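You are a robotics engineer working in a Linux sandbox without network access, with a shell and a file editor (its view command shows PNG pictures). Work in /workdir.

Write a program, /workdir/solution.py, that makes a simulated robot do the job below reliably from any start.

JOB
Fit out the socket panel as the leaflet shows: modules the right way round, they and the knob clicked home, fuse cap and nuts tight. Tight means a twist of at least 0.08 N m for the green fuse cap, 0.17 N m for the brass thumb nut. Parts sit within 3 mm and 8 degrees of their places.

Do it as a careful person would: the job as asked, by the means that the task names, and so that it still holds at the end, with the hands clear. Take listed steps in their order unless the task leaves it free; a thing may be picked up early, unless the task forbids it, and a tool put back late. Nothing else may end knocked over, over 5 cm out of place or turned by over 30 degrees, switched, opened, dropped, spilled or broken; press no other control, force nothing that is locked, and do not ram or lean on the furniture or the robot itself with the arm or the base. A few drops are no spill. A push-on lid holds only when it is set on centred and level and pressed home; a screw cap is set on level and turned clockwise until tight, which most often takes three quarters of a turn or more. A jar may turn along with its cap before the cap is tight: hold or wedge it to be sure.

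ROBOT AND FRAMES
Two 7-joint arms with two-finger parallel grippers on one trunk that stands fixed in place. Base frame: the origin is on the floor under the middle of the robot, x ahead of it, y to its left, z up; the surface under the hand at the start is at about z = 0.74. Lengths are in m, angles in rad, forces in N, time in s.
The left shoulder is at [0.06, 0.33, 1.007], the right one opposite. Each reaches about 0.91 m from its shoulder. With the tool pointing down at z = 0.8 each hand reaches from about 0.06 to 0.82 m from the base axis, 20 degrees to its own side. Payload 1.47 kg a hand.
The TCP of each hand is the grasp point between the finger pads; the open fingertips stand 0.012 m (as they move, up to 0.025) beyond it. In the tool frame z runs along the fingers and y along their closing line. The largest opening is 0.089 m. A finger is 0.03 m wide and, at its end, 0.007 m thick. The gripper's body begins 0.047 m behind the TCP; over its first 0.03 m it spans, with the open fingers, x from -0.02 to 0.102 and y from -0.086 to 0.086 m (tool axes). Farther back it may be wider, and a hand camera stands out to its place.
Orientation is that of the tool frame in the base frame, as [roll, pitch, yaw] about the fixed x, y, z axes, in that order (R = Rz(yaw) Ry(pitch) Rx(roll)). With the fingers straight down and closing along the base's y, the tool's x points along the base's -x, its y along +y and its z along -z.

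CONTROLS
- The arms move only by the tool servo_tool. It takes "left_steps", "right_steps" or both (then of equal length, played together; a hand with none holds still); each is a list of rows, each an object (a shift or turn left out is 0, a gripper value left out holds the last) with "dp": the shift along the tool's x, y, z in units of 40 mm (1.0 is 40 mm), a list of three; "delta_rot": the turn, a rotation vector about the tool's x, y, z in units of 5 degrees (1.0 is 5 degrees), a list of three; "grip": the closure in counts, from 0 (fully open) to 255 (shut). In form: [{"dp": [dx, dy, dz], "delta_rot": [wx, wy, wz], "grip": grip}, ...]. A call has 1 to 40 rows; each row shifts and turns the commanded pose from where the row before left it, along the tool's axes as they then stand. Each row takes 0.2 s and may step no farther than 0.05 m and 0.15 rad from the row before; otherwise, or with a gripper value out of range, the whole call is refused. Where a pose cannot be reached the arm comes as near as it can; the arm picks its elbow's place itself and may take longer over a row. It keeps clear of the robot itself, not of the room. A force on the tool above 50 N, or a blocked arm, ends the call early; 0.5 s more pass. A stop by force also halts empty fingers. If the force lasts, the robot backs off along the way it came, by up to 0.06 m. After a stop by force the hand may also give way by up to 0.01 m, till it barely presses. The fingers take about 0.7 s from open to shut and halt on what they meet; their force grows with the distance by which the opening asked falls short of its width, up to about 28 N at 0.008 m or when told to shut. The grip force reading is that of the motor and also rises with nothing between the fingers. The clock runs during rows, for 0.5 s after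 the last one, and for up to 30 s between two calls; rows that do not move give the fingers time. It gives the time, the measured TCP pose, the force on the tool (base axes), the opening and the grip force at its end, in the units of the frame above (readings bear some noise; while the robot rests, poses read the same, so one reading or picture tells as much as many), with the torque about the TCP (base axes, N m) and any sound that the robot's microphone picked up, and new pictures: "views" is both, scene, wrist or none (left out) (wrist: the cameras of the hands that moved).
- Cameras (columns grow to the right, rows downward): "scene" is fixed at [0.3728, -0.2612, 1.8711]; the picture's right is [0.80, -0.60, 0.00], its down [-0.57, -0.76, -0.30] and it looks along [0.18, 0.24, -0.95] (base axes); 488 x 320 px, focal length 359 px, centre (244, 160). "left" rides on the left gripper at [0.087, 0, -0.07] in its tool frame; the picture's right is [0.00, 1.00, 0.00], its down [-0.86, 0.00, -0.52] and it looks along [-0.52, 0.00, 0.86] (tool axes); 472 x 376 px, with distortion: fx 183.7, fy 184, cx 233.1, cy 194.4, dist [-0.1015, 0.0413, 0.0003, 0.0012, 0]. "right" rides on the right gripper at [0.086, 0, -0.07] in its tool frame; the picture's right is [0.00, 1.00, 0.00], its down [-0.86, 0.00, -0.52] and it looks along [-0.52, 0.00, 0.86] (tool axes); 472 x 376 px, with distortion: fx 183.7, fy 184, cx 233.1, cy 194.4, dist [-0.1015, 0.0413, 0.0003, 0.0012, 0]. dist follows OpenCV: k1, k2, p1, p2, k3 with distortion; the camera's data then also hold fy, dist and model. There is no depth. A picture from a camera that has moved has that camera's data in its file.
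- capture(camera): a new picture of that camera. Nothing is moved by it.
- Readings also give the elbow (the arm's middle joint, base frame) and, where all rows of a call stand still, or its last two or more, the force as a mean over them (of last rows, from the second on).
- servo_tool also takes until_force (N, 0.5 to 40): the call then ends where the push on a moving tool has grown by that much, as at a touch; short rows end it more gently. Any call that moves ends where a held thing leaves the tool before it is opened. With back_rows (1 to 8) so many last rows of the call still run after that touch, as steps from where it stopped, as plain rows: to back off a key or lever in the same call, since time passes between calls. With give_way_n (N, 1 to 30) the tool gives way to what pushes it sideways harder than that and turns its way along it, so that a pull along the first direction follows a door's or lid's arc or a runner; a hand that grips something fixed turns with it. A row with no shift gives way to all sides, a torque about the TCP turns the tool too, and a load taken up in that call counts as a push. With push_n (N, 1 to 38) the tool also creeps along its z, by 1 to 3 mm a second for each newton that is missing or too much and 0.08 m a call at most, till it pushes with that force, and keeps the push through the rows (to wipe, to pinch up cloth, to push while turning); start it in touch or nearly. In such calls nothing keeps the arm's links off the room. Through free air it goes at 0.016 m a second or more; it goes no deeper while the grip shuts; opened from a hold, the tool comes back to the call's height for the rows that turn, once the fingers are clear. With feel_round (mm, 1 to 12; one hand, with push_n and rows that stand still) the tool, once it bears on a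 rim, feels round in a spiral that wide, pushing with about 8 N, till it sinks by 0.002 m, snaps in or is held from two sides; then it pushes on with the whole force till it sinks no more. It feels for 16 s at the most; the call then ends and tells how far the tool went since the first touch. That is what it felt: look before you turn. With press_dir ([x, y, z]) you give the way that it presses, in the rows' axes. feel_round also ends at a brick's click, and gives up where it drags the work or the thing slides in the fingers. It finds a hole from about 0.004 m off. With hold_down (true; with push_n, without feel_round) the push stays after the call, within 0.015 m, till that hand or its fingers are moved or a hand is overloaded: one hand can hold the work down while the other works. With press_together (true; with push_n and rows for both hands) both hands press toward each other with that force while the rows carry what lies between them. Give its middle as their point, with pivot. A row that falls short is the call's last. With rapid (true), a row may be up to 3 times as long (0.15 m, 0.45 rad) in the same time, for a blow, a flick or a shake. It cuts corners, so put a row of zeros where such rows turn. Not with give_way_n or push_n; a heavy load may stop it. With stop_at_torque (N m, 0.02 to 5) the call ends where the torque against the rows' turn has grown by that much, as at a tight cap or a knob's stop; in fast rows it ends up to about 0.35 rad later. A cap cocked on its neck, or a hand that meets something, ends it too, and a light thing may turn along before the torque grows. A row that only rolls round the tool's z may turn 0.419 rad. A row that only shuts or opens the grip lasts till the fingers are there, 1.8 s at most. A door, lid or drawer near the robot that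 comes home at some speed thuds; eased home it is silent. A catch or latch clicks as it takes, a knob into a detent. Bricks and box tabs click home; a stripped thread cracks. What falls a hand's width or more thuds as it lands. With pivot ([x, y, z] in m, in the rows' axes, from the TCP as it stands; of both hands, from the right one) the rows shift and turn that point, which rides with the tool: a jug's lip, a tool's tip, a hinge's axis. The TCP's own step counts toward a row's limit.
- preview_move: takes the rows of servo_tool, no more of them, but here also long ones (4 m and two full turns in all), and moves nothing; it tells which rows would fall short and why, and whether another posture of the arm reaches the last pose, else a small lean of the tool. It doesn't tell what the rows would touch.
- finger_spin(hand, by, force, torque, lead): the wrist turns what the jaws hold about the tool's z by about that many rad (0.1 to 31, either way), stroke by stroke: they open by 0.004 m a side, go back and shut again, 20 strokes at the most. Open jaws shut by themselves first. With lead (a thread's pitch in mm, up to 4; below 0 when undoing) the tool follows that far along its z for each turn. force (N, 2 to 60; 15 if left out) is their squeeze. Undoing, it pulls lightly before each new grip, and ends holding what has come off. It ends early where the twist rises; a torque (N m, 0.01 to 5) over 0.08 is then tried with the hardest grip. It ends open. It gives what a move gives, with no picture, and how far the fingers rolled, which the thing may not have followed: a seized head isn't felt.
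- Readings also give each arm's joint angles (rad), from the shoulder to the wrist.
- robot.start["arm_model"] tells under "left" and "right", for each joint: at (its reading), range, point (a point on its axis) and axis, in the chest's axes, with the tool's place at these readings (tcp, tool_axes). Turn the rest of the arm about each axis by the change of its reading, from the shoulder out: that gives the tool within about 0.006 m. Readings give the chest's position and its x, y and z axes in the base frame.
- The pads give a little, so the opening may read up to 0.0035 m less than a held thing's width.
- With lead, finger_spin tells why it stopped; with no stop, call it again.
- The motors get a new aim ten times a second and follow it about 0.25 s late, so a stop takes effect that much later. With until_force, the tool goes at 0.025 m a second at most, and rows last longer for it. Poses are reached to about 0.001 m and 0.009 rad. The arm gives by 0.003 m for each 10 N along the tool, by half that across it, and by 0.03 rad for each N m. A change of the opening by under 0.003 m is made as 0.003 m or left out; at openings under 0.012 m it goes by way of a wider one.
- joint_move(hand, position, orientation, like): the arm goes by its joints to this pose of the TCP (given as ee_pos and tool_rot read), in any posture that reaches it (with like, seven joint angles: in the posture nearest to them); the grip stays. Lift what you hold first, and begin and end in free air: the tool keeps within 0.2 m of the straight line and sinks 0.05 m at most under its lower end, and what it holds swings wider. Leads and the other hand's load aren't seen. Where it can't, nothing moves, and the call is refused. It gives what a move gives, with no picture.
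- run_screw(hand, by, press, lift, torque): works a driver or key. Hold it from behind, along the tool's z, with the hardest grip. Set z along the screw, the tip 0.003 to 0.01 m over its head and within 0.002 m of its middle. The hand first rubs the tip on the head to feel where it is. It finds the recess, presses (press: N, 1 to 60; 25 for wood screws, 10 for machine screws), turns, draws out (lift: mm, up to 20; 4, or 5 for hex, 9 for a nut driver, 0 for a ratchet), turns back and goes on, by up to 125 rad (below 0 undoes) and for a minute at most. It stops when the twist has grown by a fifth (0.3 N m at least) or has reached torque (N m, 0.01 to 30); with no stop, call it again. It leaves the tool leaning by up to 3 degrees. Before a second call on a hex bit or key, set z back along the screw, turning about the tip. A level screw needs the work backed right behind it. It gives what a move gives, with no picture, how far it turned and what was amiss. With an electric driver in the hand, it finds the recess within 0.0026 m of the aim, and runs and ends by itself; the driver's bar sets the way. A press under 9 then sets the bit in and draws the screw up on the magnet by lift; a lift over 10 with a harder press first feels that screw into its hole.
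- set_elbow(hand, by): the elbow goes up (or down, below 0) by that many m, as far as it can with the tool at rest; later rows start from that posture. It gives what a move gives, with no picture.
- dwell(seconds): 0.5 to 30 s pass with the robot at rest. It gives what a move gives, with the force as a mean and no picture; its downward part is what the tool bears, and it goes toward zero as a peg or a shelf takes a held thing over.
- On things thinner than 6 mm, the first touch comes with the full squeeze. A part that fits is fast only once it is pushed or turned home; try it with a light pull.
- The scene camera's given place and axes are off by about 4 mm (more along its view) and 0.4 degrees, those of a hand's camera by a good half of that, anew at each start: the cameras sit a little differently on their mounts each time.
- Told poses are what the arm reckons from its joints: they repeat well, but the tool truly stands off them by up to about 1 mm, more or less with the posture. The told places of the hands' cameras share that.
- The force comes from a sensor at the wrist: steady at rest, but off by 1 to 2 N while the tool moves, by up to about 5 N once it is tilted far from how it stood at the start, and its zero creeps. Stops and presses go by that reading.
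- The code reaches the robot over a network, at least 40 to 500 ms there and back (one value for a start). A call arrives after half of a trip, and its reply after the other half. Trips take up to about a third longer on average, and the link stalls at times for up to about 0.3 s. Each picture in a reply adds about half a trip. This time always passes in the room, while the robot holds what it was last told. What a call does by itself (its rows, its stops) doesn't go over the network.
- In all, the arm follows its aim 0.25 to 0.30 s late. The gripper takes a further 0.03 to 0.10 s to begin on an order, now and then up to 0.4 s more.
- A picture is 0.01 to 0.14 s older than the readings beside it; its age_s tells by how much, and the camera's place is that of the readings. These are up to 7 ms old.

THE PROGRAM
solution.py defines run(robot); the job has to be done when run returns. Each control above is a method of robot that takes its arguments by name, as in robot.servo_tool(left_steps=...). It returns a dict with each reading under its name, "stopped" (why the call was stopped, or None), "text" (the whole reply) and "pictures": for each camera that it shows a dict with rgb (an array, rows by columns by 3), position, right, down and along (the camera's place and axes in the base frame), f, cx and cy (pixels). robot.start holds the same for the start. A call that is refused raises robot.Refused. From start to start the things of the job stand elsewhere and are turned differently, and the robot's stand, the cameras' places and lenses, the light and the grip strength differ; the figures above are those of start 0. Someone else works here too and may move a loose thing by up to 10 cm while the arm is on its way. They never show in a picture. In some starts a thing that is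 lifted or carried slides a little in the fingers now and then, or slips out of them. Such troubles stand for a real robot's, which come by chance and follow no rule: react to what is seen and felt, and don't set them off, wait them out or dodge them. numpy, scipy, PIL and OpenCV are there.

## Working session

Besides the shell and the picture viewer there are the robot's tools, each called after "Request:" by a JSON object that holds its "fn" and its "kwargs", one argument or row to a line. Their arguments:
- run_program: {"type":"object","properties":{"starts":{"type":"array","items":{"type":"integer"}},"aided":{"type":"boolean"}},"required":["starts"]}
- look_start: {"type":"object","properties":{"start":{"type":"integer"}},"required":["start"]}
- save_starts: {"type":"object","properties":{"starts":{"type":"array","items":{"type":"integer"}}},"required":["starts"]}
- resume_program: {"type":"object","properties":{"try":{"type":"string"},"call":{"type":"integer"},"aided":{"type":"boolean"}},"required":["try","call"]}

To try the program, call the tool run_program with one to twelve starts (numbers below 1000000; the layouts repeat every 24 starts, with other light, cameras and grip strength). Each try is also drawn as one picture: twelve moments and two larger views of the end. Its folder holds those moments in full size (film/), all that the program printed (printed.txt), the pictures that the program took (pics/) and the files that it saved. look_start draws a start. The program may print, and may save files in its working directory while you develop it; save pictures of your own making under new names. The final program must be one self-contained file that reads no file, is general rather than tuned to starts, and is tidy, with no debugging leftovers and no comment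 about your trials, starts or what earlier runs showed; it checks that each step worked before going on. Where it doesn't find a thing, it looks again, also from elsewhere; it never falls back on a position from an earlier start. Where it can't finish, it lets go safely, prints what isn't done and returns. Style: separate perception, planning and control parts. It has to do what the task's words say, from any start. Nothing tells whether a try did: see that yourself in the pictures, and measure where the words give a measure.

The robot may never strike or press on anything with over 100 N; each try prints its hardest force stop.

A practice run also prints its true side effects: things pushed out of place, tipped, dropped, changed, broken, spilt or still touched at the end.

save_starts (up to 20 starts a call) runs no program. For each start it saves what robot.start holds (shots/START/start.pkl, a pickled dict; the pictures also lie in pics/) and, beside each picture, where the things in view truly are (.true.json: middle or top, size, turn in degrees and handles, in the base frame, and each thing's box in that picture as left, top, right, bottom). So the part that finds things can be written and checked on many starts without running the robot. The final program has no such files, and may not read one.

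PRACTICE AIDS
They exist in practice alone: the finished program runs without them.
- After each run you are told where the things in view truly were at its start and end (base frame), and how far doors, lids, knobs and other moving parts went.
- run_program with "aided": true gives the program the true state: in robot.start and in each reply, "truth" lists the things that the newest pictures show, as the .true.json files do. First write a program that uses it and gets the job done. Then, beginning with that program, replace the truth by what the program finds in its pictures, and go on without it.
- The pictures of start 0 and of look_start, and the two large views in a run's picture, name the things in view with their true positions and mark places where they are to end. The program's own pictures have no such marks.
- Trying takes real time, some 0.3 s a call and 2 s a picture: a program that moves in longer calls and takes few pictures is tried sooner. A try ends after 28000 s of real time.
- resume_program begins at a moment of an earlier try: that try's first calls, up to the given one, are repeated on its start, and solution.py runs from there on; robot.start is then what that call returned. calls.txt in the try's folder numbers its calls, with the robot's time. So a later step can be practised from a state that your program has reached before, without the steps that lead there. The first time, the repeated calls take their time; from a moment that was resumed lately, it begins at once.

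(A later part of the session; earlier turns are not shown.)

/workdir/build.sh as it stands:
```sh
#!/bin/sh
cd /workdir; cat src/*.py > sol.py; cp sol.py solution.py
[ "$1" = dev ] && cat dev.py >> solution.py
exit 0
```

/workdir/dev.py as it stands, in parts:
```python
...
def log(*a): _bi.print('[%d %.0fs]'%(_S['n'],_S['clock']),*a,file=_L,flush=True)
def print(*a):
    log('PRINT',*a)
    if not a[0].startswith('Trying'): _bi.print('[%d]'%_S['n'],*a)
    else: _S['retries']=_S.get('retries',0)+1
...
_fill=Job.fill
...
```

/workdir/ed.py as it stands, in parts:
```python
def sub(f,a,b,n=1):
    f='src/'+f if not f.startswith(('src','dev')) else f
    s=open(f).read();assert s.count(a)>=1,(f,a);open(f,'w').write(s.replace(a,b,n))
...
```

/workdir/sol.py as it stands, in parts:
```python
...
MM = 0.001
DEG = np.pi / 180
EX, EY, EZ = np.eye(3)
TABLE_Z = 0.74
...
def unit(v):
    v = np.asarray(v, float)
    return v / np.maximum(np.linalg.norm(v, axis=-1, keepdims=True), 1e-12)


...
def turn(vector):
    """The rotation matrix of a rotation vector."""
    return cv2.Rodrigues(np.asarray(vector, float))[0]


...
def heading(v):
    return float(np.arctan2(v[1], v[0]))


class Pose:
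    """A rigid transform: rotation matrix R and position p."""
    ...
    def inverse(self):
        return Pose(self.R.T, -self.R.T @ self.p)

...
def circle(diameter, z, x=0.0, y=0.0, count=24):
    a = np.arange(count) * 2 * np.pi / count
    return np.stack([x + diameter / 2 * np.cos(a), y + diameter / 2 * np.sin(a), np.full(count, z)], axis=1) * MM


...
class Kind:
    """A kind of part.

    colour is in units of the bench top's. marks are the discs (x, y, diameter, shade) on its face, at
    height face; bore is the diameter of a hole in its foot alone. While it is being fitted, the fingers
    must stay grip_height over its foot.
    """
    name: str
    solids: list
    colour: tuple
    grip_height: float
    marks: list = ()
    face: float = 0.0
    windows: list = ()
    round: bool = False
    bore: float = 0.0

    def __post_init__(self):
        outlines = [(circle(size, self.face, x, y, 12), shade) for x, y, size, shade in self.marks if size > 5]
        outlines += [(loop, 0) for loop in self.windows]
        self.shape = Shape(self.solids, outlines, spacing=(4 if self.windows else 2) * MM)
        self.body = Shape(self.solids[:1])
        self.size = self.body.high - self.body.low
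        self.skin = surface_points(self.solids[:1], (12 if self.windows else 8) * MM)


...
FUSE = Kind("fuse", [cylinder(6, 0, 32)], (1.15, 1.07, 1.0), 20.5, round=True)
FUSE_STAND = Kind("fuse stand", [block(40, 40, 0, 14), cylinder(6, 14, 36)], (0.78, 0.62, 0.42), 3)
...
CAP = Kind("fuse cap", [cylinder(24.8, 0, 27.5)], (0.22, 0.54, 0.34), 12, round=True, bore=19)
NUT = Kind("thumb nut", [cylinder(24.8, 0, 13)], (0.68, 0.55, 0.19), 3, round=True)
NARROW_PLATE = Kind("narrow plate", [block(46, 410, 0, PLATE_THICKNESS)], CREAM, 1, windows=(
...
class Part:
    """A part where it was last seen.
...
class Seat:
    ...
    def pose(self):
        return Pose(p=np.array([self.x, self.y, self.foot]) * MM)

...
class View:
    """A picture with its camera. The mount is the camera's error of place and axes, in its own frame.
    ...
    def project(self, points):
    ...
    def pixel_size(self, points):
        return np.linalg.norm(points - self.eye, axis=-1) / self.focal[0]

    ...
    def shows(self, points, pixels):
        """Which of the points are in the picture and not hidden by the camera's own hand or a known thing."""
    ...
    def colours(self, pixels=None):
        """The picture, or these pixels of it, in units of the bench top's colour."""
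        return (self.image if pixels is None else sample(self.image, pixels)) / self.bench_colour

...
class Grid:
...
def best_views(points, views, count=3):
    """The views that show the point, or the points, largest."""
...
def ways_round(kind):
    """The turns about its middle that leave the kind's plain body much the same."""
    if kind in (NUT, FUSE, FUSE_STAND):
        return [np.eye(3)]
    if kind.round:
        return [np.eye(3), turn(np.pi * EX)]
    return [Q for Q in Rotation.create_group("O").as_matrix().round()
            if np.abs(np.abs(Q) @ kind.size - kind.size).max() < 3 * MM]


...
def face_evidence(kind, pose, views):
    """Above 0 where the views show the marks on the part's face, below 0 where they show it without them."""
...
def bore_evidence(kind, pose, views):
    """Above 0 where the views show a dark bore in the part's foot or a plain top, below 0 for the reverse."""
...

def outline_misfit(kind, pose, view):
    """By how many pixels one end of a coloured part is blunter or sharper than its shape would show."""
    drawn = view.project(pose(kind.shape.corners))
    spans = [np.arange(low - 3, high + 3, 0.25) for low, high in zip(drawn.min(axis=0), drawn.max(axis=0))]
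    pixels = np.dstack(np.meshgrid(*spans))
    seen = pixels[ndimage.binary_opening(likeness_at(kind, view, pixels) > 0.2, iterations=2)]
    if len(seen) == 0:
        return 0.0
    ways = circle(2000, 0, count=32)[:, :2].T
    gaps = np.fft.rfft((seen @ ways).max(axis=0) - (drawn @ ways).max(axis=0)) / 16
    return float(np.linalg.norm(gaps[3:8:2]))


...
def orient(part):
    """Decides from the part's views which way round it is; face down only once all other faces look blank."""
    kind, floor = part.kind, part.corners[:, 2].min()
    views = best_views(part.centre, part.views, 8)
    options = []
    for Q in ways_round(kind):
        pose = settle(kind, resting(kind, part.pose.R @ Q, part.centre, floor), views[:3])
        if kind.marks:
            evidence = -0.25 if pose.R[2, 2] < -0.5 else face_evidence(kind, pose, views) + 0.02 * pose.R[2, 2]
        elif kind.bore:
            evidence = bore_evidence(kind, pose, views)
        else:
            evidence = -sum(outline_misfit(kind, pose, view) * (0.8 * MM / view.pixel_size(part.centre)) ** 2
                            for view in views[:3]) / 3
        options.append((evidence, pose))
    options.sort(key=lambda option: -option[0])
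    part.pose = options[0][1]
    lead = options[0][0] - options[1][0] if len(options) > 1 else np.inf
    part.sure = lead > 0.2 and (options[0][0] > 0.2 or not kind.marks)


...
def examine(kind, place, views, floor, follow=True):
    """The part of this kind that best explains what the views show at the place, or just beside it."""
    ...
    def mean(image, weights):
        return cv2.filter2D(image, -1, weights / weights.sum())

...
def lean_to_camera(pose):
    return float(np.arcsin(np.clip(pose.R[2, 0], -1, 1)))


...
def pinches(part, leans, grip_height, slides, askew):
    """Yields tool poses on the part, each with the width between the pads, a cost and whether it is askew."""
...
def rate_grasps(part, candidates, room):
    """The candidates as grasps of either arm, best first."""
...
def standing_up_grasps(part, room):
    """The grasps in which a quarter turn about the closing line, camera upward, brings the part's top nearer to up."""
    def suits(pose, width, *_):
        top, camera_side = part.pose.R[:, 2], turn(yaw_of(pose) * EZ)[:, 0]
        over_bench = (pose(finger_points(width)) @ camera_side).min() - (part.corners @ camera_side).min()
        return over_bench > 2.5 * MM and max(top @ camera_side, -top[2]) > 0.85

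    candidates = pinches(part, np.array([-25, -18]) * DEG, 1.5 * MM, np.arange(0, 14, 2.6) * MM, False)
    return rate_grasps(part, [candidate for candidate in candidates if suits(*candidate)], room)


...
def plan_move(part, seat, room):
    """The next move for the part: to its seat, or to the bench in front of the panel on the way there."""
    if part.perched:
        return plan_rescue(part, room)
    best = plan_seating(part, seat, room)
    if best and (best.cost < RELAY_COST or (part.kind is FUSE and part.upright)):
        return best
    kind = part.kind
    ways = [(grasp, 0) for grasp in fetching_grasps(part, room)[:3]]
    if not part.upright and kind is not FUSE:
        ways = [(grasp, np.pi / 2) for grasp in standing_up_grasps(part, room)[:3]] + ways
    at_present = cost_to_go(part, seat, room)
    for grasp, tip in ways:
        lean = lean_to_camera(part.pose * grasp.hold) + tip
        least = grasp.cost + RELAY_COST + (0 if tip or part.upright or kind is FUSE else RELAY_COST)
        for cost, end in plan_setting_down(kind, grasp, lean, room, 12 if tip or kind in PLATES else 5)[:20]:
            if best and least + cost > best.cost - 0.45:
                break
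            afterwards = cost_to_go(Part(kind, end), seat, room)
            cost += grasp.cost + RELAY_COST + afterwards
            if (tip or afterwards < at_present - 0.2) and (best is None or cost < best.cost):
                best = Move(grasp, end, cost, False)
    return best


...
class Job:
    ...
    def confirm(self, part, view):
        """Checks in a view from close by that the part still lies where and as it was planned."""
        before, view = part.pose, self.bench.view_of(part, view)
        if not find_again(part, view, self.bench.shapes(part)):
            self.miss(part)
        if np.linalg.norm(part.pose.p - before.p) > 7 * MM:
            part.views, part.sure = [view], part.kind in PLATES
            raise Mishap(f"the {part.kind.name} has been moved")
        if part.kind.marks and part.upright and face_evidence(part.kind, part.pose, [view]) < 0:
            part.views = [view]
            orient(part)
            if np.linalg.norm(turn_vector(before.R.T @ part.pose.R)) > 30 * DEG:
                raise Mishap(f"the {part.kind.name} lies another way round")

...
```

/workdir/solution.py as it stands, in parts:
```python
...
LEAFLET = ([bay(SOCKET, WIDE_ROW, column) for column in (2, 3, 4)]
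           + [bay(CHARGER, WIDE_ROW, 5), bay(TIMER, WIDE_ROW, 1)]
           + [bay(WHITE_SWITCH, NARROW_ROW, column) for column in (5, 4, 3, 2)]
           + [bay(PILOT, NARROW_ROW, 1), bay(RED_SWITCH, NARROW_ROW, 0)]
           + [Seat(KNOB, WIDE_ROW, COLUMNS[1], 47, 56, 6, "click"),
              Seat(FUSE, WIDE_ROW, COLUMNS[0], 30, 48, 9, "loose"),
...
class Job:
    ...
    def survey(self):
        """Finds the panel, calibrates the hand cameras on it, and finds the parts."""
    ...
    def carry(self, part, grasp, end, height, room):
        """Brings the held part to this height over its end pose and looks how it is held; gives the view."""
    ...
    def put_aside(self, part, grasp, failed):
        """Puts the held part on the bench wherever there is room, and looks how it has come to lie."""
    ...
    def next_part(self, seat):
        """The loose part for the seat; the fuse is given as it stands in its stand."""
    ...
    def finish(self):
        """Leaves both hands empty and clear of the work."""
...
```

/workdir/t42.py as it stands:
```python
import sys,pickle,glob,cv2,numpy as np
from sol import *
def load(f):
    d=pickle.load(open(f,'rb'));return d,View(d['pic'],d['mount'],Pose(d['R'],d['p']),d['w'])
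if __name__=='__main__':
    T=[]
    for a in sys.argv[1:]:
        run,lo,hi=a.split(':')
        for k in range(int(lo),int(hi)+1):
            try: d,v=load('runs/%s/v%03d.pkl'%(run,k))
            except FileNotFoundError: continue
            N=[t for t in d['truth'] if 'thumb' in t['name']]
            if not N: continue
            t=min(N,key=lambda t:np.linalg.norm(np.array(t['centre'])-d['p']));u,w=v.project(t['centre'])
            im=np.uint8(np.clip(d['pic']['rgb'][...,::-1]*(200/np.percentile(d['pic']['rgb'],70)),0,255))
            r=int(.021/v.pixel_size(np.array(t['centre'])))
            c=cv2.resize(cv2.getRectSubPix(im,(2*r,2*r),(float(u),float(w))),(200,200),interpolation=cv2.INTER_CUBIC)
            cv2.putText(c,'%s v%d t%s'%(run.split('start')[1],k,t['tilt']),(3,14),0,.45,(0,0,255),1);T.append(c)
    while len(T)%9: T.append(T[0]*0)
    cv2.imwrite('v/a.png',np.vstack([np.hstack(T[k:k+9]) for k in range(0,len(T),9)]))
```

View /workdir/v/a.png

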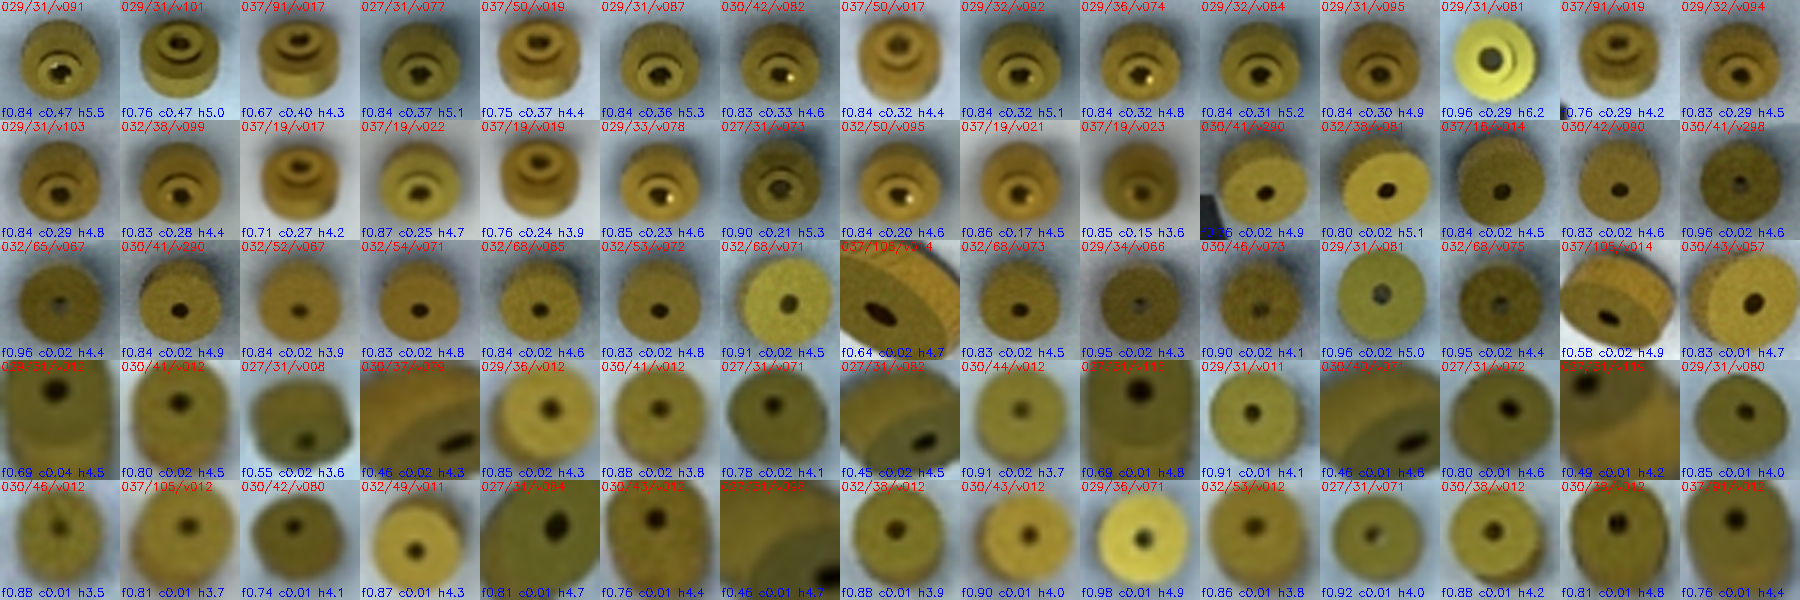

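```bash
cd /workdir && cat > e.py <<'E'
from ed import *
sub('15_things.py','''    height face; bore is the diameter of a hole in its foot alone. While it is being fitted, the fingers
    must stay grip_height over its foot.
''','''    height face; bore is the diameter of a hole in its foot alone, collar that of a foot which is narrower than
    the body. While it is being fitted, the fingers must stay grip_height over its foot.
''')
sub('15_things.py','''    bore: float = 0.0
''','''    bore: float = 0.0
    collar: float = 0.0
''')
sub('15_things.py','(0.68, 0.55, 0.19), 3, round=True)','(0.68, 0.55, 0.19), 3, round=True, collar=14)')
sub('27_parts.py','if kind in (NUT, FUSE, FUSE_STAND):','if kind in (FUSE, FUSE_STAND):')
sub('27_parts.py','''def outline_misfit(''','''def collar_evidence(kind, pose, views):
    """Above 0 where the views show a collar's dark wall at the part's foot or a plain top, below 0 for the reverse."""
    evidence, top = 0.0, kind.size[2] / MM
    arcs = [circle(kind.collar + wider, top - lower)[np.arange(-3, 4)] for wider, lower in ((-2.5, 0), (0, 1.5), (4, 3))]
    arcs = arcs + np.linspace(-1.5, 1.5, 7).reshape(-1, 1, 1, 1) * MM * EX
    for end, outward in ((pose * Pose(turn(np.pi * EX), top * MM * EZ), -1), (pose, 1)):
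        for view in views:
            sight = unit(end.inverse()(view.eye) - top * MM * EZ)
            points = end(arcs.reshape(-1, 3) @ turn(heading(sight) * EZ).T)
            pixels = view.project(points)
            if sight[2] > 0.45 and view.shows(points, pixels).all():
                inner, wall, outer = view.colours(pixels).reshape(arcs.shape)[..., :2].mean(axis=(2, 3)).T
                plain = (wall / np.maximum(np.minimum(inner, outer), 0.02)).min()
                wall_pixels = 3 * MM * np.linalg.norm(sight[:2]) / view.pixel_size(end.p)
                evidence += outward * np.clip(5 * (plain - 0.94), -0.6, 0.2) * np.clip(wall_pixels - 0.7, 0.1, 1)
    return evidence


def outline_misfit(''')
sub('27_parts.py','''            evidence = bore_evidence(kind, pose, views)
''','''            evidence = bore_evidence(kind, pose, views)
        elif kind.collar:
            evidence = collar_evidence(kind, pose, views)
''')
sub('50_job.py','''        if part.kind.marks and part.upright and face_evidence(part.kind, part.pose, [view]) < 0:
''','''        evidence = collar_evidence if part.kind.collar else face_evidence
        if (part.kind.collar or part.kind.marks and part.upright) and evidence(part.kind, part.pose, [view]) < 0:
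''')
sub('30_plan.py','''    candidates = pinches(part, np.array([-25, -18]) * DEG, 1.5 * MM, np.arange(0, 14, 2.6) * MM, False)
    return rate_grasps(part, [candidate for candidate in candidates if suits(*candidate)], room)
''','''    leans = np.array([-5] if part.kind is NUT else [-25, -18]) * DEG
    candidates = pinches(part, leans, 1.5 * MM, np.arange(0, 14, 2.6) * MM, False)
    return rate_grasps(part, [(pose, width, cost, part.kind is NUT) for pose, width, cost, _ in candidates
                              if suits(pose, width)], room)
''')
sub('30_plan.py','''    """The grasps in which a quarter turn about the closing line, camera upward, brings the part's top nearer to up."""
    def suits(pose, width, *_):''','''    """The grasps in which a quarter turn about the closing line, camera upward, brings the part's top nearer to up.

    A nut is too low for leaning pads; it is tipped as far as the hand can go, and topples the rest of the way.
    """
    def suits(pose, width):''')
sub('30_plan.py','''        lean = lean_to_camera(part.pose * grasp.hold) + tip
''','''        lean = min(lean_to_camera(part.pose * grasp.hold) + tip, 72 * DEG)
''')
E
python3 e.py && ./build.sh && cat st.py && cat > t46.py <<'E'
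import pickle,glob,numpy as np
from sol import *
from t42 import load
# survey views: are the nuts sure and right way up?
for run in sorted(glob.glob('runs/03[02]_*')):
    e=pickle.load(open(run+'/v014.pkl','rb'));V=[];M={}
    for f in sorted(glob.glob(run+'/v*.pkl'))[14:60]:
        d=pickle.load(open(f,'rb'));M[d['cam']]=d['mount']
    for k in range(14):
        d=pickle.load(open(run+'/v%03d.pkl'%k,'rb'));V.append(View(d['pic'],M[d['cam']],Pose(d['R'],d['p']),d['w']))
    out=[]
    for name,R,p in e['loose']:
        if name=='thumb nut':
            part=Part(NUT,Pose(R,p),views=V);orient(part)
            out.append('%d%s%.2f'%(round(part.pose.R[2,2]),'S' if part.sure else 'u',collar_evidence(NUT,part.pose,best_views(part.centre,V,8))))
    print(run[5:],*out)
for run,ks in (('030_start42',(79,80,81)),('037_start19',(21,22,23))):
    L=[load('runs/%s/v%03d.pkl'%(run,k)) for k in ks];V=[v for d,v in L]
    t=[t for t in L[0][0]['truth'] if 'thumb' in t['name'] and t['tilt']>100][0]
    part=examine(NUT,np.array(t['centre']),V,TABLE_Z);orient(part);print(run,part.sure,part.pose.R[2,2],[round(collar_evidence(NUT,part.pose,[v]),3) for v in V])
E
python3 t46.py
```

```text
from dbg import *
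import sol,glob,io,zlib,re
G=vars(sol);NAMED={k:v for k,v in G.items() if isinstance(v,(Kind,Shape))};NAMED.update({'seat%d'%i:s for i,s in enumerate(LEAFLET)});NAMED['standbody']=FUSE_STAND.body
KINDS={k.name:k for k in list(PARTS)+[FUSE]}
class U(pickle.Unpickler):
    def persistent_load(s,k): return None if k in('robot','view') else G[k[6:]] if k.startswith('class:') else NAMED[k]
def job_at(run,call):
    fs=sorted(glob.glob(f'runs/{run}/state*.bin'),key=lambda f:int(f.split('_')[-1][:-4]));f=[f for f in fs if int(f.split('_')[-1][:-4])<=call][-1]
    j=U(io.BytesIO(zlib.decompress(open(f,"rb").read()))).load();j.bench.__dict__.setdefault("misses",[]);return j
def bench_at(run,call,x):
    b=job_at(run,call).bench;b.loose=[Part(KINDS[n],Pose(R,p),sure=True) for n,R,p in x['loose']];return b
def drops(run):
    L=open(f'runs/{run}/log.txt').read().split('\n')
    for i,l in enumerate(L):
        m=re.search(r'^\[(\d+) .*DROPPED (.*) at \[(.*)\]',l)
        if m:
            ids=[int(re.search(r' view (\d+)',q).group(1)) for q in L[i:i+60] if ' view ' in q][:3]
            X=[load(run,'v%03d'%k) for k in ids];b=bench_at(run,int(m.group(1)),X[0])
            yield int(m.group(1)),KINDS[m.group(2)],b,b.panel(np.array(m.group(3).split(),float)*MM),[mkview(x,x['mount']) for x in X],X[-1]['truth'],ids
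def terr(part,truth):
    c=part.pose(part.kind.shape.centre);t=min(truth,key=lambda t:np.linalg.norm(t['centre']-c));return '%s %s tilt%d'%(t['name'][:12],((c-t['centre'])*1000).round(),t['tilt'])
030_start37 1S0.14 1S0.16 1S0.16 1S0.12
030_start38 1S0.14 1S0.15 1S0.16Traceback (most recent call last):
  File "/workdir/t46.py", line 10, in <module>
    d=pickle.load(open(run+'/v%03d.pkl'%k,'rb'));V.append(View(d['pic'],M[d['cam']],Pose(d['R'],d['p']),d['w']))
                                                                        ~^^^^^^^^^^
KeyError: 'left'
```

```bash
cd /workdir && sed -i 's/\[14:60\]/[14:90]/; s/M\[d\[.cam.\]\],Pose/M.get(d["cam"],d["mount"]),Pose/' t46.py && python3 t46.py
```

```text
030_start37 1S0.14 1S0.16 1S0.16 1S0.12
030_start38 1S0.14 1S0.15 1S0.16
030_start39 1S0.26 1S0.12 1u0.09 1u0.09
030_start40 1S0.17 1S0.10 1S0.14 1S0.15
030_start41 1S0.24 1S0.15 1S0.15 1S0.15
030_start42 1S0.13 1S0.14 1S0.15 1S0.10
030_start43 1S0.26 1S0.14 1S0.21 1u0.09
030_start44 1S0.24 1S0.15 1S0.15 1S0.13
030_start45 1S0.24 1S0.15 1S0.14 1u0.09
030_start46 1S0.13 1S0.20 1S0.23 1S0.14
030_start47 1S0.13 1S0.13 1S0.19 1u0.06
032_start38 1S0.14 1S0.14 1S0.15 1S0.16
032_start49 1S0.16 1S0.24 1S0.30 1S0.13
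032_start50 1S0.13 1S0.23 1S0.14 1S0.16
032_start52 1S0.14 1S0.14 1u0.04 1u0.08
032_start53 1S0.14 1S0.28 1S0.15 1S0.14
032_start54 1S0.14 1S0.14 1S0.13 1S0.30
032_start63 1S0.12 1u0.09 1S0.15 1u0.09
032_start65 1S0.24 1S0.15 1S0.14 1S0.16
032_start68 1S0.23 1S0.20 1S0.14 1S0.15
030_start42 True -1.0 [np.float64(0.221), np.float64(0.186), np.float64(-0.016)]
037_start19 True -1.0 [np.float64(0.508), np.float64(0.542), np.float64(0.36)]
```

```bash
cd /workdir && cat > exp_nut.py <<'E'
def _nuts(): return [(np.round(t['centre'],3).tolist(),t['tilt']) for t in _S['truth'] if 'thumb' in t['name']]
_ce=collar_evidence;_SIGN=[1]
def collar_evidence(*a): return _SIGN[0]*_ce(*a)
class _Stop(Exception): pass
def _exp(robot):
    job=Job(robot);job.survey();seat=LEAFLET[16]
    part=job.next_part(seat);_SIGN[0]=-1
    def fit(s,part,grasp,seat,end,room):
        s.carry(part,grasp,end,.03,room);log('NUTS held',_SIGN,_nuts());_bi.print('held',_SIGN,[n for n in _nuts() if n[0][2]>.78],'call',_S['n'])
        s.put_aside(part,grasp,[]);raise _Stop
    Job.fit=fit
    for sign in (-1,1):
        _SIGN[0]=sign
        try: _fill(job,seat)
        except _Stop: pass
    job.finish()
_run=_exp
E
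./build.sh dev && cat exp_nut.py >> solution.py
```

```text
(no output)
```

Request:
{"fn": "run_program", "kwargs": {
  "starts": [16,19,50,91,88,42],
  "aided": true
}}

```text
start 16: the program ran to its end; ended at 484 s after 255 calls; force stops 0; side effects: none; picture: runs/038_start16/film.png
truly, at the start (base frame, m): white cartridge fuse middle [0.738, 0.206, 0.76], turned 80.0 degrees; narrow cover plate middle [0.695, -0.043, 0.756], turned -92.0 degrees; wide cover plate middle [0.775, -0.045, 0.756], turned -92.0 degrees; white socket module middle [0.465, -0.406, 0.756], turned -88.0 degrees; white socket module middle [0.42, -0.336, 0.756], turned -89.0 degrees; white socket module middle [0.537, -0.377, 0.756], turned -80.0 degrees; grey charger module middle [0.612, -0.45, 0.756], turned 108.0 degrees; blue timer module middle [0.677, -0.289, 0.761], turned -99.0 degrees; white switch module middle [0.397, 0.169, 0.757], turned -113.0 degrees; white switch module middle [0.521, 0.337, 0.751], turned -71.0 degrees; white switch module middle [0.487, 0.184, 0.751], turned 24.0 degrees; white switch module middle [0.525, 0.248, 0.757], turned -89.0 degrees; red switch module middle [0.673, 0.21, 0.757], turned -72.0 degrees; amber pilot light middle [0.874, 0.296, 0.749], turned -54.0 degrees; black timer knob middle [0.593, -0.537, 0.748], turned -110.0 degrees; green fuse cap middle [0.736, 0.301, 0.754], turned 72.0 degrees
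truly, at the end (base frame, m): narrow cover plate middle [0.695, -0.043, 0.756], turned -92.0 degrees; wide cover plate middle [0.775, -0.045, 0.756], turned -92.0 degrees; white socket module middle [0.465, -0.406, 0.756], turned -88.0 degrees; white socket module middle [0.42, -0.336, 0.756], turned -89.0 degrees; white socket module middle [0.537, -0.377, 0.756], turned -80.0 degrees; grey charger module middle [0.612, -0.45, 0.756], turned 108.0 degrees; blue timer module middle [0.677, -0.289, 0.761], turned -99.0 degrees; white switch module middle [0.397, 0.169, 0.757], turned -113.0 degrees; white switch module middle [0.521, 0.337, 0.751], turned -71.0 degrees; white switch module middle [0.487, 0.184, 0.751], turned 24.0 degrees; white switch module middle [0.525, 0.248, 0.757], turned -89.0 degrees; red switch module middle [0.673, 0.21, 0.757], turned -72.0 degrees; amber pilot light middle [0.874, 0.296, 0.749], turned -54.0 degrees; black timer knob middle [0.593, -0.537, 0.748], turned -110.0 degrees; green fuse cap middle [0.736, 0.301, 0.754], turned 72.0 degrees; brass thumb nut middle [0.402, -0.001, 0.746], turned -5.0 degrees
held [-1] [([0.527, -0.27, 0.815], 180)] call 126
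held [1] [([0.528, -0.27, 0.815], 1)] call 234
done 0 calls 255 views 52 clock 483.4 real 527 elbow y -0.388 retries 2

start 19: the program ran to its end; ended at 418 s after 243 calls; force stops 0; side effects: none; picture: runs/038_start19/film.png
truly, at the start (base frame, m): narrow cover plate middle [0.721, 0.039, 0.756], turned -90.0 degrees; wide cover plate middle [0.801, 0.039, 0.756], turned -90.0 degrees; white socket module middle [0.445, -0.224, 0.756], turned -97.0 degrees; white socket module middle [0.437, -0.345, 0.756], turned -113.0 degrees; white socket module middle [0.564, -0.274, 0.756], turned -56.0 degrees; grey charger module middle [0.52, -0.445, 0.756], turned 39.0 degrees; blue timer module middle [0.675, -0.227, 0.761], turned -43.0 degrees; white switch module middle [0.514, 0.322, 0.757], turned -76.0 degrees; white switch module middle [0.425, 0.317, 0.751], turned 0.0 degrees; white switch module middle [0.573, 0.306, 0.757], turned -113.0 degrees; white switch module middle [0.569, 0.402, 0.757], turned -115.0 degrees; red switch module middle [0.711, 0.291, 0.757], turned -74.0 degrees; amber pilot light middle [0.641, 0.291, 0.749], turned -147.0 degrees; black timer knob middle [0.682, -0.302, 0.748], turned -136.0 degrees; green fuse cap middle [0.713, 0.36, 0.754], turned 90.0 degrees; brass thumb nut middle [0.782, -0.214, 0.746], turned 104.0 degrees
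truly, at the end (base frame, m): narrow cover plate middle [0.721, 0.039, 0.756], turned -90.0 degrees; wide cover plate middle [0.801, 0.039, 0.756], turned -90.0 degrees; white socket module middle [0.445, -0.224, 0.756], turned -97.0 degrees; white socket module middle [0.437, -0.345, 0.756], turned -113.0 degrees; white socket module middle [0.564, -0.274, 0.756], turned -56.0 degrees; grey charger module middle [0.52, -0.445, 0.756], turned 39.0 degrees; blue timer module middle [0.675, -0.227, 0.761], turned -43.0 degrees; white switch module middle [0.514, 0.322, 0.757], turned -76.0 degrees; white switch module middle [0.425, 0.317, 0.751], turned 0.0 degrees; white switch module middle [0.573, 0.306, 0.757], turned -113.0 degrees; white switch module middle [0.569, 0.402, 0.757], turned -115.0 degrees; red switch module middle [0.711, 0.291, 0.757], turned -74.0 degrees; amber pilot light middle [0.641, 0.291, 0.749], turned -147.0 degrees; black timer knob middle [0.682, -0.302, 0.748], turned -136.0 degrees; green fuse cap middle [0.713, 0.36, 0.754], turned 90.0 degrees; brass thumb nut middle [0.782, -0.214, 0.746], turned 104.0 degrees
held [-1] [([0.527, -0.17, 0.814], 180)] call 121
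held [1] [([0.53, -0.169, 0.815], 1)] call 221
done 0 calls 243 views 54 clock 417.8 real 466 elbow y -0.3439 retries 1

start 50: the program ran to its end; ended at 669 s after 432 calls; force stops 0; side effects: none; picture: runs/038_start50/film.png
truly, at the start (base frame, m): white cartridge fuse middle [0.715, 0.233, 0.76], turned 111.0 degrees; narrow cover plate middle [0.7, -0.08, 0.756], turned -90.0 degrees; wide cover plate middle [0.78, -0.08, 0.756], turned -90.0 degrees; white socket module middle [0.412, -0.363, 0.756], turned -85.0 degrees; white socket module middle [0.511, -0.346, 0.756], turned -93.0 degrees; white socket module middle [0.602, -0.387, 0.756], turned -57.0 degrees; grey charger module middle [0.604, -0.492, 0.756], turned 145.0 degrees; blue timer module middle [0.671, -0.395, 0.761], turned -95.0 degrees; white switch module middle [0.466, 0.2, 0.757], turned -127.0 degrees; white switch module middle [0.48, 0.306, 0.751], turned 81.0 degrees; white switch module middle [0.537, 0.192, 0.751], turned 48.0 degrees; white switch module middle [0.683, 0.297, 0.751], turned 69.0 degrees; red switch module middle [0.642, 0.195, 0.751], turned 48.0 degrees; amber pilot light middle [0.42, 0.302, 0.749], turned -114.0 degrees; black timer knob middle [0.725, -0.496, 0.748], turned -1.0 degrees; green fuse cap middle [0.86, 0.179, 0.754], turned -61.0 degrees
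truly, at the end (base frame, m): white cartridge fuse middle [0.715, 0.233, 0.76], turned 111.0 degrees; narrow cover plate middle [0.7, -0.079, 0.756], turned -90.0 degrees; wide cover plate middle [0.78, -0.08, 0.756], turned -90.0 degrees; white socket module middle [0.412, -0.363, 0.756], turned -85.0 degrees; white socket module middle [0.511, -0.346, 0.756], turned -93.0 degrees; white socket module middle [0.602, -0.387, 0.756], turned -57.0 degrees; grey charger module middle [0.604, -0.492, 0.756], turned 145.0 degrees; blue timer module middle [0.671, -0.395, 0.761], turned -95.0 degrees; white switch module middle [0.466, 0.2, 0.757], turned -127.0 degrees; white switch module middle [0.48, 0.306, 0.751], turned 81.0 degrees; white switch module middle [0.537, 0.192, 0.751], turned 48.0 degrees; white switch module middle [0.683, 0.297, 0.751], turned 69.0 degrees; red switch module middle [0.642, 0.195, 0.751], turned 48.0 degrees; amber pilot light middle [0.42, 0.302, 0.749], turned -114.0 degrees; black timer knob middle [0.725, -0.496, 0.748], turned -1.0 degrees; green fuse cap middle [0.86, 0.179, 0.754], turned -61.0 degrees
held [-1] [([0.527, -0.269, 0.814], 180)] call 163
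held [1] [([0.529, -0.27, 0.815], 0)] call 409
done 0 calls 432 views 91 clock 668.8 real 695 elbow y -0.464 retries 7

start 91: the program ran to its end; ended at 385 s after 254 calls; force stops 0; side effects: none; picture: runs/038_start91/film.png
truly, at the start (base frame, m): white cartridge fuse middle [0.783, 0.287, 0.76], turned 94.0 degrees; narrow cover plate middle [0.721, 0.039, 0.756], turned -90.0 degrees; wide cover plate middle [0.801, 0.039, 0.756], turned -90.0 degrees; white socket module middle [0.445, -0.224, 0.756], turned -97.0 degrees; white socket module middle [0.437, -0.345, 0.756], turned -113.0 degrees; white socket module middle [0.564, -0.274, 0.756], turned -56.0 degrees; grey charger module middle [0.52, -0.445, 0.756], turned 39.0 degrees; blue timer module middle [0.675, -0.227, 0.761], turned -43.0 degrees; white switch module middle [0.514, 0.322, 0.757], turned -76.0 degrees; white switch module middle [0.425, 0.317, 0.751], turned 0.0 degrees; white switch module middle [0.573, 0.306, 0.757], turned -113.0 degrees; white switch module middle [0.569, 0.402, 0.757], turned -115.0 degrees; red switch module middle [0.711, 0.291, 0.757], turned -74.0 degrees; amber pilot light middle [0.641, 0.291, 0.749], turned -147.0 degrees; black timer knob middle [0.682, -0.302, 0.748], turned -136.0 degrees; green fuse cap middle [0.713, 0.36, 0.754], turned 90.0 degrees
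truly, at the end (base frame, m): narrow cover plate middle [0.721, 0.039, 0.756], turned -90.0 degrees; wide cover plate middle [0.801, 0.039, 0.756], turned -90.0 degrees; white socket module middle [0.445, -0.224, 0.756], turned -97.0 degrees; white socket module middle [0.437, -0.345, 0.756], turned -113.0 degrees; white socket module middle [0.564, -0.274, 0.756], turned -56.0 degrees; grey charger module middle [0.52, -0.445, 0.756], turned 39.0 degrees; blue timer module middle [0.675, -0.227, 0.761], turned -43.0 degrees; white switch module middle [0.514, 0.322, 0.757], turned -76.0 degrees; white switch module middle [0.425, 0.317, 0.751], turned 0.0 degrees; white switch module middle [0.573, 0.306, 0.757], turned -113.0 degrees; white switch module middle [0.569, 0.402, 0.757], turned -115.0 degrees; red switch module middle [0.711, 0.291, 0.757], turned -74.0 degrees; amber pilot light middle [0.641, 0.291, 0.749], turned -147.0 degrees; black timer knob middle [0.682, -0.302, 0.748], turned -136.0 degrees; green fuse cap middle [0.713, 0.36, 0.754], turned 90.0 degrees; brass thumb nut middle [0.782, -0.214, 0.746], turned 104.0 degrees
held [-1] [] call 121
held [1] [] call 234
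done 0 calls 254 views 54 clock 385.2 real 432 elbow y -0.4159 retries 4

start 88: the program ran to its end; ended at 423 s after 253 calls; force stops 0; side effects: none; picture: runs/038_start88/film.png
truly, at the start (base frame, m): white cartridge fuse middle [0.738, 0.206, 0.76], turned 80.0 degrees; narrow cover plate middle [0.695, -0.043, 0.756], turned -92.0 degrees; wide cover plate middle [0.775, -0.045, 0.756], turned -92.0 degrees; white socket module middle [0.465, -0.406, 0.756], turned -88.0 degrees; white socket module middle [0.42, -0.336, 0.756], turned -89.0 degrees; white socket module middle [0.537, -0.377, 0.756], turned -80.0 degrees; grey charger module middle [0.612, -0.45, 0.756], turned 108.0 degrees; blue timer module middle [0.677, -0.289, 0.761], turned -99.0 degrees; white switch module middle [0.397, 0.169, 0.757], turned -113.0 degrees; white switch module middle [0.521, 0.337, 0.751], turned -71.0 degrees; white switch module middle [0.487, 0.184, 0.751], turned 24.0 degrees; white switch module middle [0.525, 0.248, 0.757], turned -89.0 degrees; red switch module middle [0.673, 0.21, 0.757], turned -72.0 degrees; amber pilot light middle [0.874, 0.296, 0.749], turned -54.0 degrees; black timer knob middle [0.593, -0.537, 0.748], turned -110.0 degrees; green fuse cap middle [0.736, 0.301, 0.754], turned 72.0 degrees
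truly, at the end (base frame, m): narrow cover plate middle [0.695, -0.043, 0.756], turned -92.0 degrees; wide cover plate middle [0.775, -0.045, 0.756], turned -92.0 degrees; white socket module middle [0.465, -0.406, 0.756], turned -88.0 degrees; white socket module middle [0.42, -0.336, 0.756], turned -89.0 degrees; white socket module middle [0.537, -0.377, 0.756], turned -80.0 degrees; grey charger module middle [0.612, -0.45, 0.756], turned 108.0 degrees; blue timer module middle [0.677, -0.289, 0.761], turned -99.0 degrees; white switch module middle [0.397, 0.169, 0.757], turned -113.0 degrees; white switch module middle [0.521, 0.337, 0.751], turned -71.0 degrees; white switch module middle [0.487, 0.184, 0.751], turned 24.0 degrees; white switch module middle [0.525, 0.248, 0.757], turned -89.0 degrees; red switch module middle [0.673, 0.21, 0.757], turned -72.0 degrees; amber pilot light middle [0.874, 0.296, 0.749], turned -54.0 degrees; black timer knob middle [0.593, -0.537, 0.748], turned -110.0 degrees; green fuse cap middle [0.736, 0.301, 0.754], turned 72.0 degrees; brass thumb nut middle [0.402, 0.0, 0.746], turned 23.0 degrees
held [-1] [([0.527, -0.269, 0.815], 180)] call 126
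held [1] [([0.528, -0.27, 0.814], 0)] call 232
done 0 calls 253 views 52 clock 423.1 real 473 elbow y -0.39 retries 2

start 42: the program ran to its end; ended at 407 s after 231 calls; force stops 0; side effects: none; picture: runs/038_start42/film.png
truly, at the start (base frame, m): narrow cover plate middle [0.692, -0.003, 0.756], turned -89.0 degrees; wide cover plate middle [0.772, -0.001, 0.756], turned -89.0 degrees; white socket module middle [0.512, -0.262, 0.756], turned -75.0 degrees; white socket module middle [0.55, -0.332, 0.756], turned -90.0 degrees; white socket module middle [0.631, -0.276, 0.756], turned -109.0 degrees; grey charger module middle [0.584, -0.42, 0.756], turned 6.0 degrees; blue timer module middle [0.701, -0.308, 0.761], turned -72.0 degrees; white switch module middle [0.524, 0.28, 0.757], turned -114.0 degrees; white switch module middle [0.45, 0.311, 0.757], turned -84.0 degrees; white switch module middle [0.586, 0.276, 0.757], turned -109.0 degrees; white switch module middle [0.574, 0.37, 0.757], turned -104.0 degrees; red switch module middle [0.646, 0.303, 0.751], turned -36.0 degrees; amber pilot light middle [0.809, 0.3, 0.749], turned -80.0 degrees; black timer knob middle [0.728, -0.422, 0.748], turned -100.0 degrees; green fuse cap middle [0.655, 0.46, 0.754], turned 7.0 degrees; brass thumb nut middle [0.792, -0.244, 0.746], turned 86.0 degrees
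truly, at the end (base frame, m): white cartridge fuse middle [0.732, 0.301, 0.76], turned 85.0 degrees; narrow cover plate middle [0.692, -0.003, 0.756], turned -89.0 degrees; wide cover plate middle [0.772, -0.001, 0.756], turned -89.0 degrees; white socket module middle [0.512, -0.262, 0.756], turned -75.0 degrees; white socket module middle [0.55, -0.332, 0.756], turned -90.0 degrees; white socket module middle [0.631, -0.276, 0.756], turned -109.0 degrees; grey charger module middle [0.584, -0.42, 0.756], turned 6.0 degrees; blue timer module middle [0.701, -0.308, 0.761], turned -72.0 degrees; white switch module middle [0.524, 0.28, 0.757], turned -114.0 degrees; white switch module middle [0.45, 0.311, 0.757], turned -84.0 degrees; white switch module middle [0.586, 0.276, 0.757], turned -109.0 degrees; white switch module middle [0.574, 0.37, 0.757], turned -104.0 degrees; red switch module middle [0.646, 0.303, 0.751], turned -36.0 degrees; amber pilot light middle [0.809, 0.3, 0.749], turned -80.0 degrees; black timer knob middle [0.728, -0.422, 0.748], turned -100.0 degrees; green fuse cap middle [0.655, 0.46, 0.754], turned 7.0 degrees
held [-1] [([0.526, -0.17, 0.814], 180)] call 111
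held [1] [([0.528, -0.17, 0.815], 0)] call 211
done 0 calls 231 views 48 clock 407.0 real 434 elbow y -0.342 retries 3
```

```bash
cd /workdir; for s in 16 19 50 91 88 42; do echo "== $s"; grep -E "PRINT|PLAN|NUTS" runs/038_start$s/log.txt | cut -c1-150 | sed 's/Trying again: //; s/the right arm was //; s/the left arm was //' ; done | head -120
```

```text
== 16
[34 67s] PLAN right (765.1 -326.7 768.3 tw-1 ln0) w25/39  -> (529.4 -269.1 806.3 tw0 ln-0) SEATS 0.19
[37 102s] PRINT the thumb nut lies another way round.
[38 104s] PLAN right (762.2 -317.0 768.0 tw105 ln-5) w25/39 askew -> (347.6 -18.2 767.6 tw105 ln72) relay 2.38
[78 169s] PLAN right (332.7 7.0 768.0 tw104 ln-5) w25/39 askew -> (345.8 -51.6 766.6 tw105 ln72) relay 1.27
[111 228s] PLAN right (342.4 -38.9 768.3 tw45 ln0) w25/39  -> (529.4 -269.1 806.3 tw0 ln0) SEATS 0.00
[126 249s] NUTS held [-1] [([0.527, -0.27, 0.815], 180)]
[146 284s] PLAN right (400.5 -1.1 768.3 tw45 ln-0) w25/39  -> (529.4 -269.1 806.3 tw0 ln-0) SEATS 0.01
[150 292s] PRINT the thumb nut lies another way round.
[151 294s] PLAN left (409.2 -7.1 768.0 tw-45 ln-5) w25/39 askew -> (347.6 -21.8 767.6 tw255 ln72) relay 3.00
[186 363s] PLAN right (342.1 -52.3 768.0 tw256 ln-5) w25/39 askew -> (345.8 -51.6 766.6 tw105 ln72) relay 1.35
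[218 423s] PLAN right (344.4 -41.9 768.3 tw45 ln0) w25/39  -> (529.4 -269.1 806.3 tw0 ln0) SEATS 0.00
[234 447s] NUTS held [1] [([0.528, -0.27, 0.815], 1)]
== 19
[34 63s] PLAN right (635.7 -353.5 768.3 tw-0 ln-0) w25/39  -> (528.8 -169.4 806.3 tw15 ln-0) SEATS 0.02
[37 98s] PRINT the thumb nut lies another way round.
[38 99s] PLAN right (644.7 -357.8 768.0 tw-30 ln-5) w25/39 askew -> (347.0 -18.2 767.6 tw105 ln72) relay 2.32
[74 154s] PLAN right (334.6 6.4 768.0 tw109 ln-5) w25/39 askew -> (345.2 -11.6 766.6 tw105 ln72) relay 1.28
[107 208s] PLAN right (340.3 0.4 768.3 tw52 ln-0) w25/39  -> (528.8 -169.4 806.3 tw15 ln-0) SEATS 0.01
[121 226s] NUTS held [-1] [([0.782, -0.214, 0.746], 0), ([0.527, -0.17, 0.814], 180), ([0.87, -0.273, 0.746], 0), ([0.71, -0.431, 0.746], 0)]
[147 265s] PLAN right (405.1 7.5 768.0 tw48 ln-5) w25/39 askew -> (347.0 -18.2 767.6 tw105 ln72) relay 2.30
[177 314s] PLAN right (345.0 12.8 768.0 tw106 ln-5) w25/39 askew -> (345.2 -11.6 766.6 tw105 ln72) relay 1.28
[206 361s] PLAN right (341.2 -1.9 768.3 tw46 ln-0) w25/39  -> (528.8 -169.4 806.3 tw15 ln0) SEATS 0.01
[221 381s] NUTS held [1] [([0.782, -0.214, 0.746], 0), ([0.53, -0.169, 0.815], 1), ([0.87, -0.273, 0.746], 0), ([0.71, -0.431, 0.746], 0)]
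== 50
[34 53s] PLAN right (707.6 -318.2 768.3 tw75 ln-0) w25/39  -> (529.4 -269.7 806.3 tw0 ln0) SEATS 0.05
[37 88s] PRINT the thumb nut lies another way round.
[38 89s] PLAN right (713.2 -324.9 768.0 tw-45 ln-5) w25/39 askew -> (347.5 -18.2 767.6 tw105 ln72) relay 2.34
[46 101s] PRINT stopped (right hand): the held thing left the tool.
[47 102s] PRINT stopped in row 1 (right hand): the held thing left the tool.
[59 120s] PLAN right (689.0 -298.3 770.9 tw-89 ln30) w25/34  -> (402.4 1.0 770.9 tw105 ln30) relay 1.69
[64 129s] PRINT the thumb nut lies another way round.
[82 149s] PLAN right (686.5 -311.8 768.0 tw263 ln-5) w25/39 askew -> (351.5 -55.3 772.7 tw120 ln72) relay 2.41
[116 202s] PLAN right (353.0 -55.5 768.0 tw-59 ln-5) w25/39 askew -> (345.8 -51.6 766.6 tw105 ln72) relay 1.29
[147 249s] PLAN right (344.4 -41.1 768.3 tw45 ln0) w25/39  -> (529.4 -269.7 806.3 tw0 ln0) SEATS 0.00
[163 268s] NUTS held [-1] [([0.527, -0.269, 0.814], 180), ([0.74, -0.453, 0.746], 0)]
[183 296s] PLAN right (401.0 -1.1 768.3 tw46 ln-0) w25/39  -> (529.4 -269.7 806.3 tw0 ln0) SEATS 0.01
[187 303s] PRINT the thumb nut lies another way round.
[188 305s] PLAN left (408.8 -6.3 768.0 tw-44 ln-5) w25/39 askew -> (347.5 18.2 767.6 tw255 ln72) relay 2.31
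[224 359s] PLAN left (337.0 -9.5 768.0 tw253 ln-5) w25/39 askew -> (345.7 11.6 766.6 tw255 ln72) relay 1.28
[253 403s] PLAN right (343.7 1.6 768.3 tw46 ln0) w25/39  -> (529.4 -269.7 806.3 tw0 ln-0) SEATS 0.01
[262 416s] PRINT stopped in row 1 (right hand): the held thing left the tool.
[273 433s] PLAN left (326.6 22.2 768.0 tw-45 ln-5) w25/39 askew -> (347.5 18.2 767.6 tw255 ln72) relay 2.30
[304 479s] PLAN left (358.0 -17.9 768.0 tw254 ln-5) w25/39 askew -> (345.7 11.6 766.6 tw255 ln72) relay 1.28
[315 493s] PRINT stopped (left hand): the held thing left the tool.
[328 515s] PLAN left (332.2 9.8 768.0 tw-51 ln-5) w25/39 askew -> (377.5 18.2 767.6 tw255 ln72) relay 2.55
[361 570s] PLAN left (364.8 -12.3 768.0 tw255 ln-5) w25/39 askew -> (348.6 -29.6 766.6 tw240 ln72) relay 1.55
[394 618s] PLAN right (343.7 -38.8 768.3 tw47 ln0) w25/39  -> (529.4 -269.7 806.3 tw30 ln-0) SEATS 0.01
[409 635s] NUTS held [1] [([0.529, -0.27, 0.815], 0), ([0.74, -0.453, 0.746], 0)]
== 91
[34 55s] PLAN right (638.6 -353.7 768.3 tw-0 ln-0) w25/39  -> (529.7 -170.2 806.3 tw15 ln-0) SEATS 0.02
[37 88s] PRINT the thumb nut lies another way round.
[38 89s] PLAN right (646.5 -358.7 768.0 tw-31 ln-5) w25/39 askew -> (348.0 -18.2 767.6 tw105 ln72) relay 2.32
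[74 136s] PLAN right (339.1 6.6 768.0 tw97 ln-5) w25/39 askew -> (346.2 -11.6 766.6 tw105 ln72) relay 1.27
[107 181s] PLAN right (343.3 -0.0 768.3 tw55 ln0) w25/39  -> (529.7 -170.2 806.3 tw15 ln0) SEATS 0.01
[121 196s] NUTS held [-1] [([0.782, -0.214, 0.746], 0)]
[140 224s] PLAN right (401.6 -1.7 768.3 tw45 ln0) w25/39  -> (529.7 -170.2 806.3 tw15 ln-0) SEATS 0.01
[144 230s] PRINT the thumb nut lies another way round.
[145 231s] PLAN left (409.0 -7.1 768.0 tw-45 ln-5) w25/39 askew -> (348.0 18.2 767.6 tw255 ln72) relay 2.30
[149 237s] PRINT the thumb nut lies another way round.
[150 238s] PLAN right (403.5 -4.5 768.3 tw72 ln0) w25/39  -> (529.7 -170.2 806.3 tw15 ln-0) SEATS 0.01
[153 242s] PRINT the thumb nut lies another way round.
[154 244s] PLAN left (410.9 -2.8 768.0 tw-18 ln-5) w25/39 askew -> (348.0 18.2 767.6 tw255 ln72) relay 2.31
[189 295s] PLAN left (342.3 -12.9 768.0 tw255 ln-5) w25/39 askew -> (346.2 51.6 766.6 tw255 ln72) relay 1.27
[219 339s] PLAN right (345.1 42.3 768.3 tw59 ln0) w25/39  -> (529.7 -170.2 806.3 tw15 ln0) SEATS 0.01
[234 358s] NUTS held [1] [([0.782, -0.214, 0.746], 0)]
== 88
[34 58s] PLAN right (764.5 -328.2 768.3 tw-0 ln-0) w25/39  -> (529.5 -269.9 806.3 tw0 ln-0) SEATS 0.15
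[37 94s] PRINT the thumb nut lies another way round.
[38 95s] PLAN right (761.9 -318.5 768.0 tw105 ln-5) w25/39 askew -> (347.9 -18.2 767.6 tw105 ln72) relay 2.38
[78 155s] PLAN right (338.4 8.4 768.0 tw107 ln-5) w25/39 askew -> (346.1 -51.6 766.6 tw105 ln72) relay 1.27
[111 206s] PLAN right (341.7 -38.2 768.3 tw40 ln0) w25/39  -> (529.5 -269.9 806.3 tw0 ln0) SEATS 0.01
[126 223s] NUTS held [-1] [([0.527, -0.269, 0.815], 180)]
[146 253s] PLAN right (400.4 -0.9 768.3 tw47 ln-0) w25/39  -> (529.5 -269.9 806.3 tw0 ln-0) SEATS 0.01
[150 260s] PRINT the thumb nut lies another way round.
[151 263s] PLAN left (409.5 -6.3 768.0 tw-43 ln-5) w25/39 askew -> (377.9 -21.8 767.6 tw255 ln72) relay 2.64
[185 322s] PLAN right (351.5 -47.7 768.0 tw254 ln-5) w25/39 askew -> (346.1 -51.6 766.6 tw105 ln72) relay 1.34
[216 374s] PLAN right (343.1 -41.9 768.3 tw45 ln0) w25/39  -> (529.5 -269.9 806.3 tw0 ln-0) SEATS 0.00
[232 394s] NUTS held [1] [([0.528, -0.27, 0.814], 0)]
== 42
[34 64s] PLAN right (787.7 -244.0 769.0 tw-0 ln10) w25/39  -> (399.7 -2.5 769.0 tw45 ln10) relay 1.07
[37 98s] PRINT the thumb nut lies another way round.
[38 100s] PLAN right (778.3 -251.2 768.0 tw210 ln-5) w25/39 askew -> (351.0 -15.3 772.7 tw120 ln72) relay 2.49
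[75 160s] PLAN right (331.8 6.2 768.0 tw120 ln-5) w25/39 askew -> (345.3 -51.6 766.6 tw105 ln72) relay 1.27
[85 176s] PRINT stopped (right hand): the held thing left the tool.
[96 196s] PLAN right (330.7 2.6 768.3 tw44 ln0) w25/39  -> (528.6 -170.1 806.3 tw15 ln-0) SEATS 0.01
[111 217s] NUTS held [-1] [([0.526, -0.17, 0.814], 180), ([0.763, -0.345, 0.746], 0)]
[131 246s] PLAN right (400.9 -2.7 768.3 tw44 ln-0) w25/39  -> (528.6 -170.1 806.3 tw15 ln-0) SEATS 0.01
[134 252s] PRINT the thumb nut lies another way round.
[135 253s] PLAN left (408.3 -7.5 768.0 tw-46 ln-5) w25/39 askew -> (347.0 18.2 767.6 tw255 ln72) relay 2.31
[166 304s] PLAN left (361.5 -16.1 768.0 tw256 ln-5) w25/39 askew -> (345.3 51.6 766.6 tw255 ln72) relay 1.28
[196 353s] PLAN right (343.0 41.1 768.3 tw59 ln-0) w25/39  -> (528.6 -170.1 806.3 tw15 ln0) SEATS 0.01
[211 374s] NUTS held [1] [([0.528, -0.17, 0.815], 0)]
```

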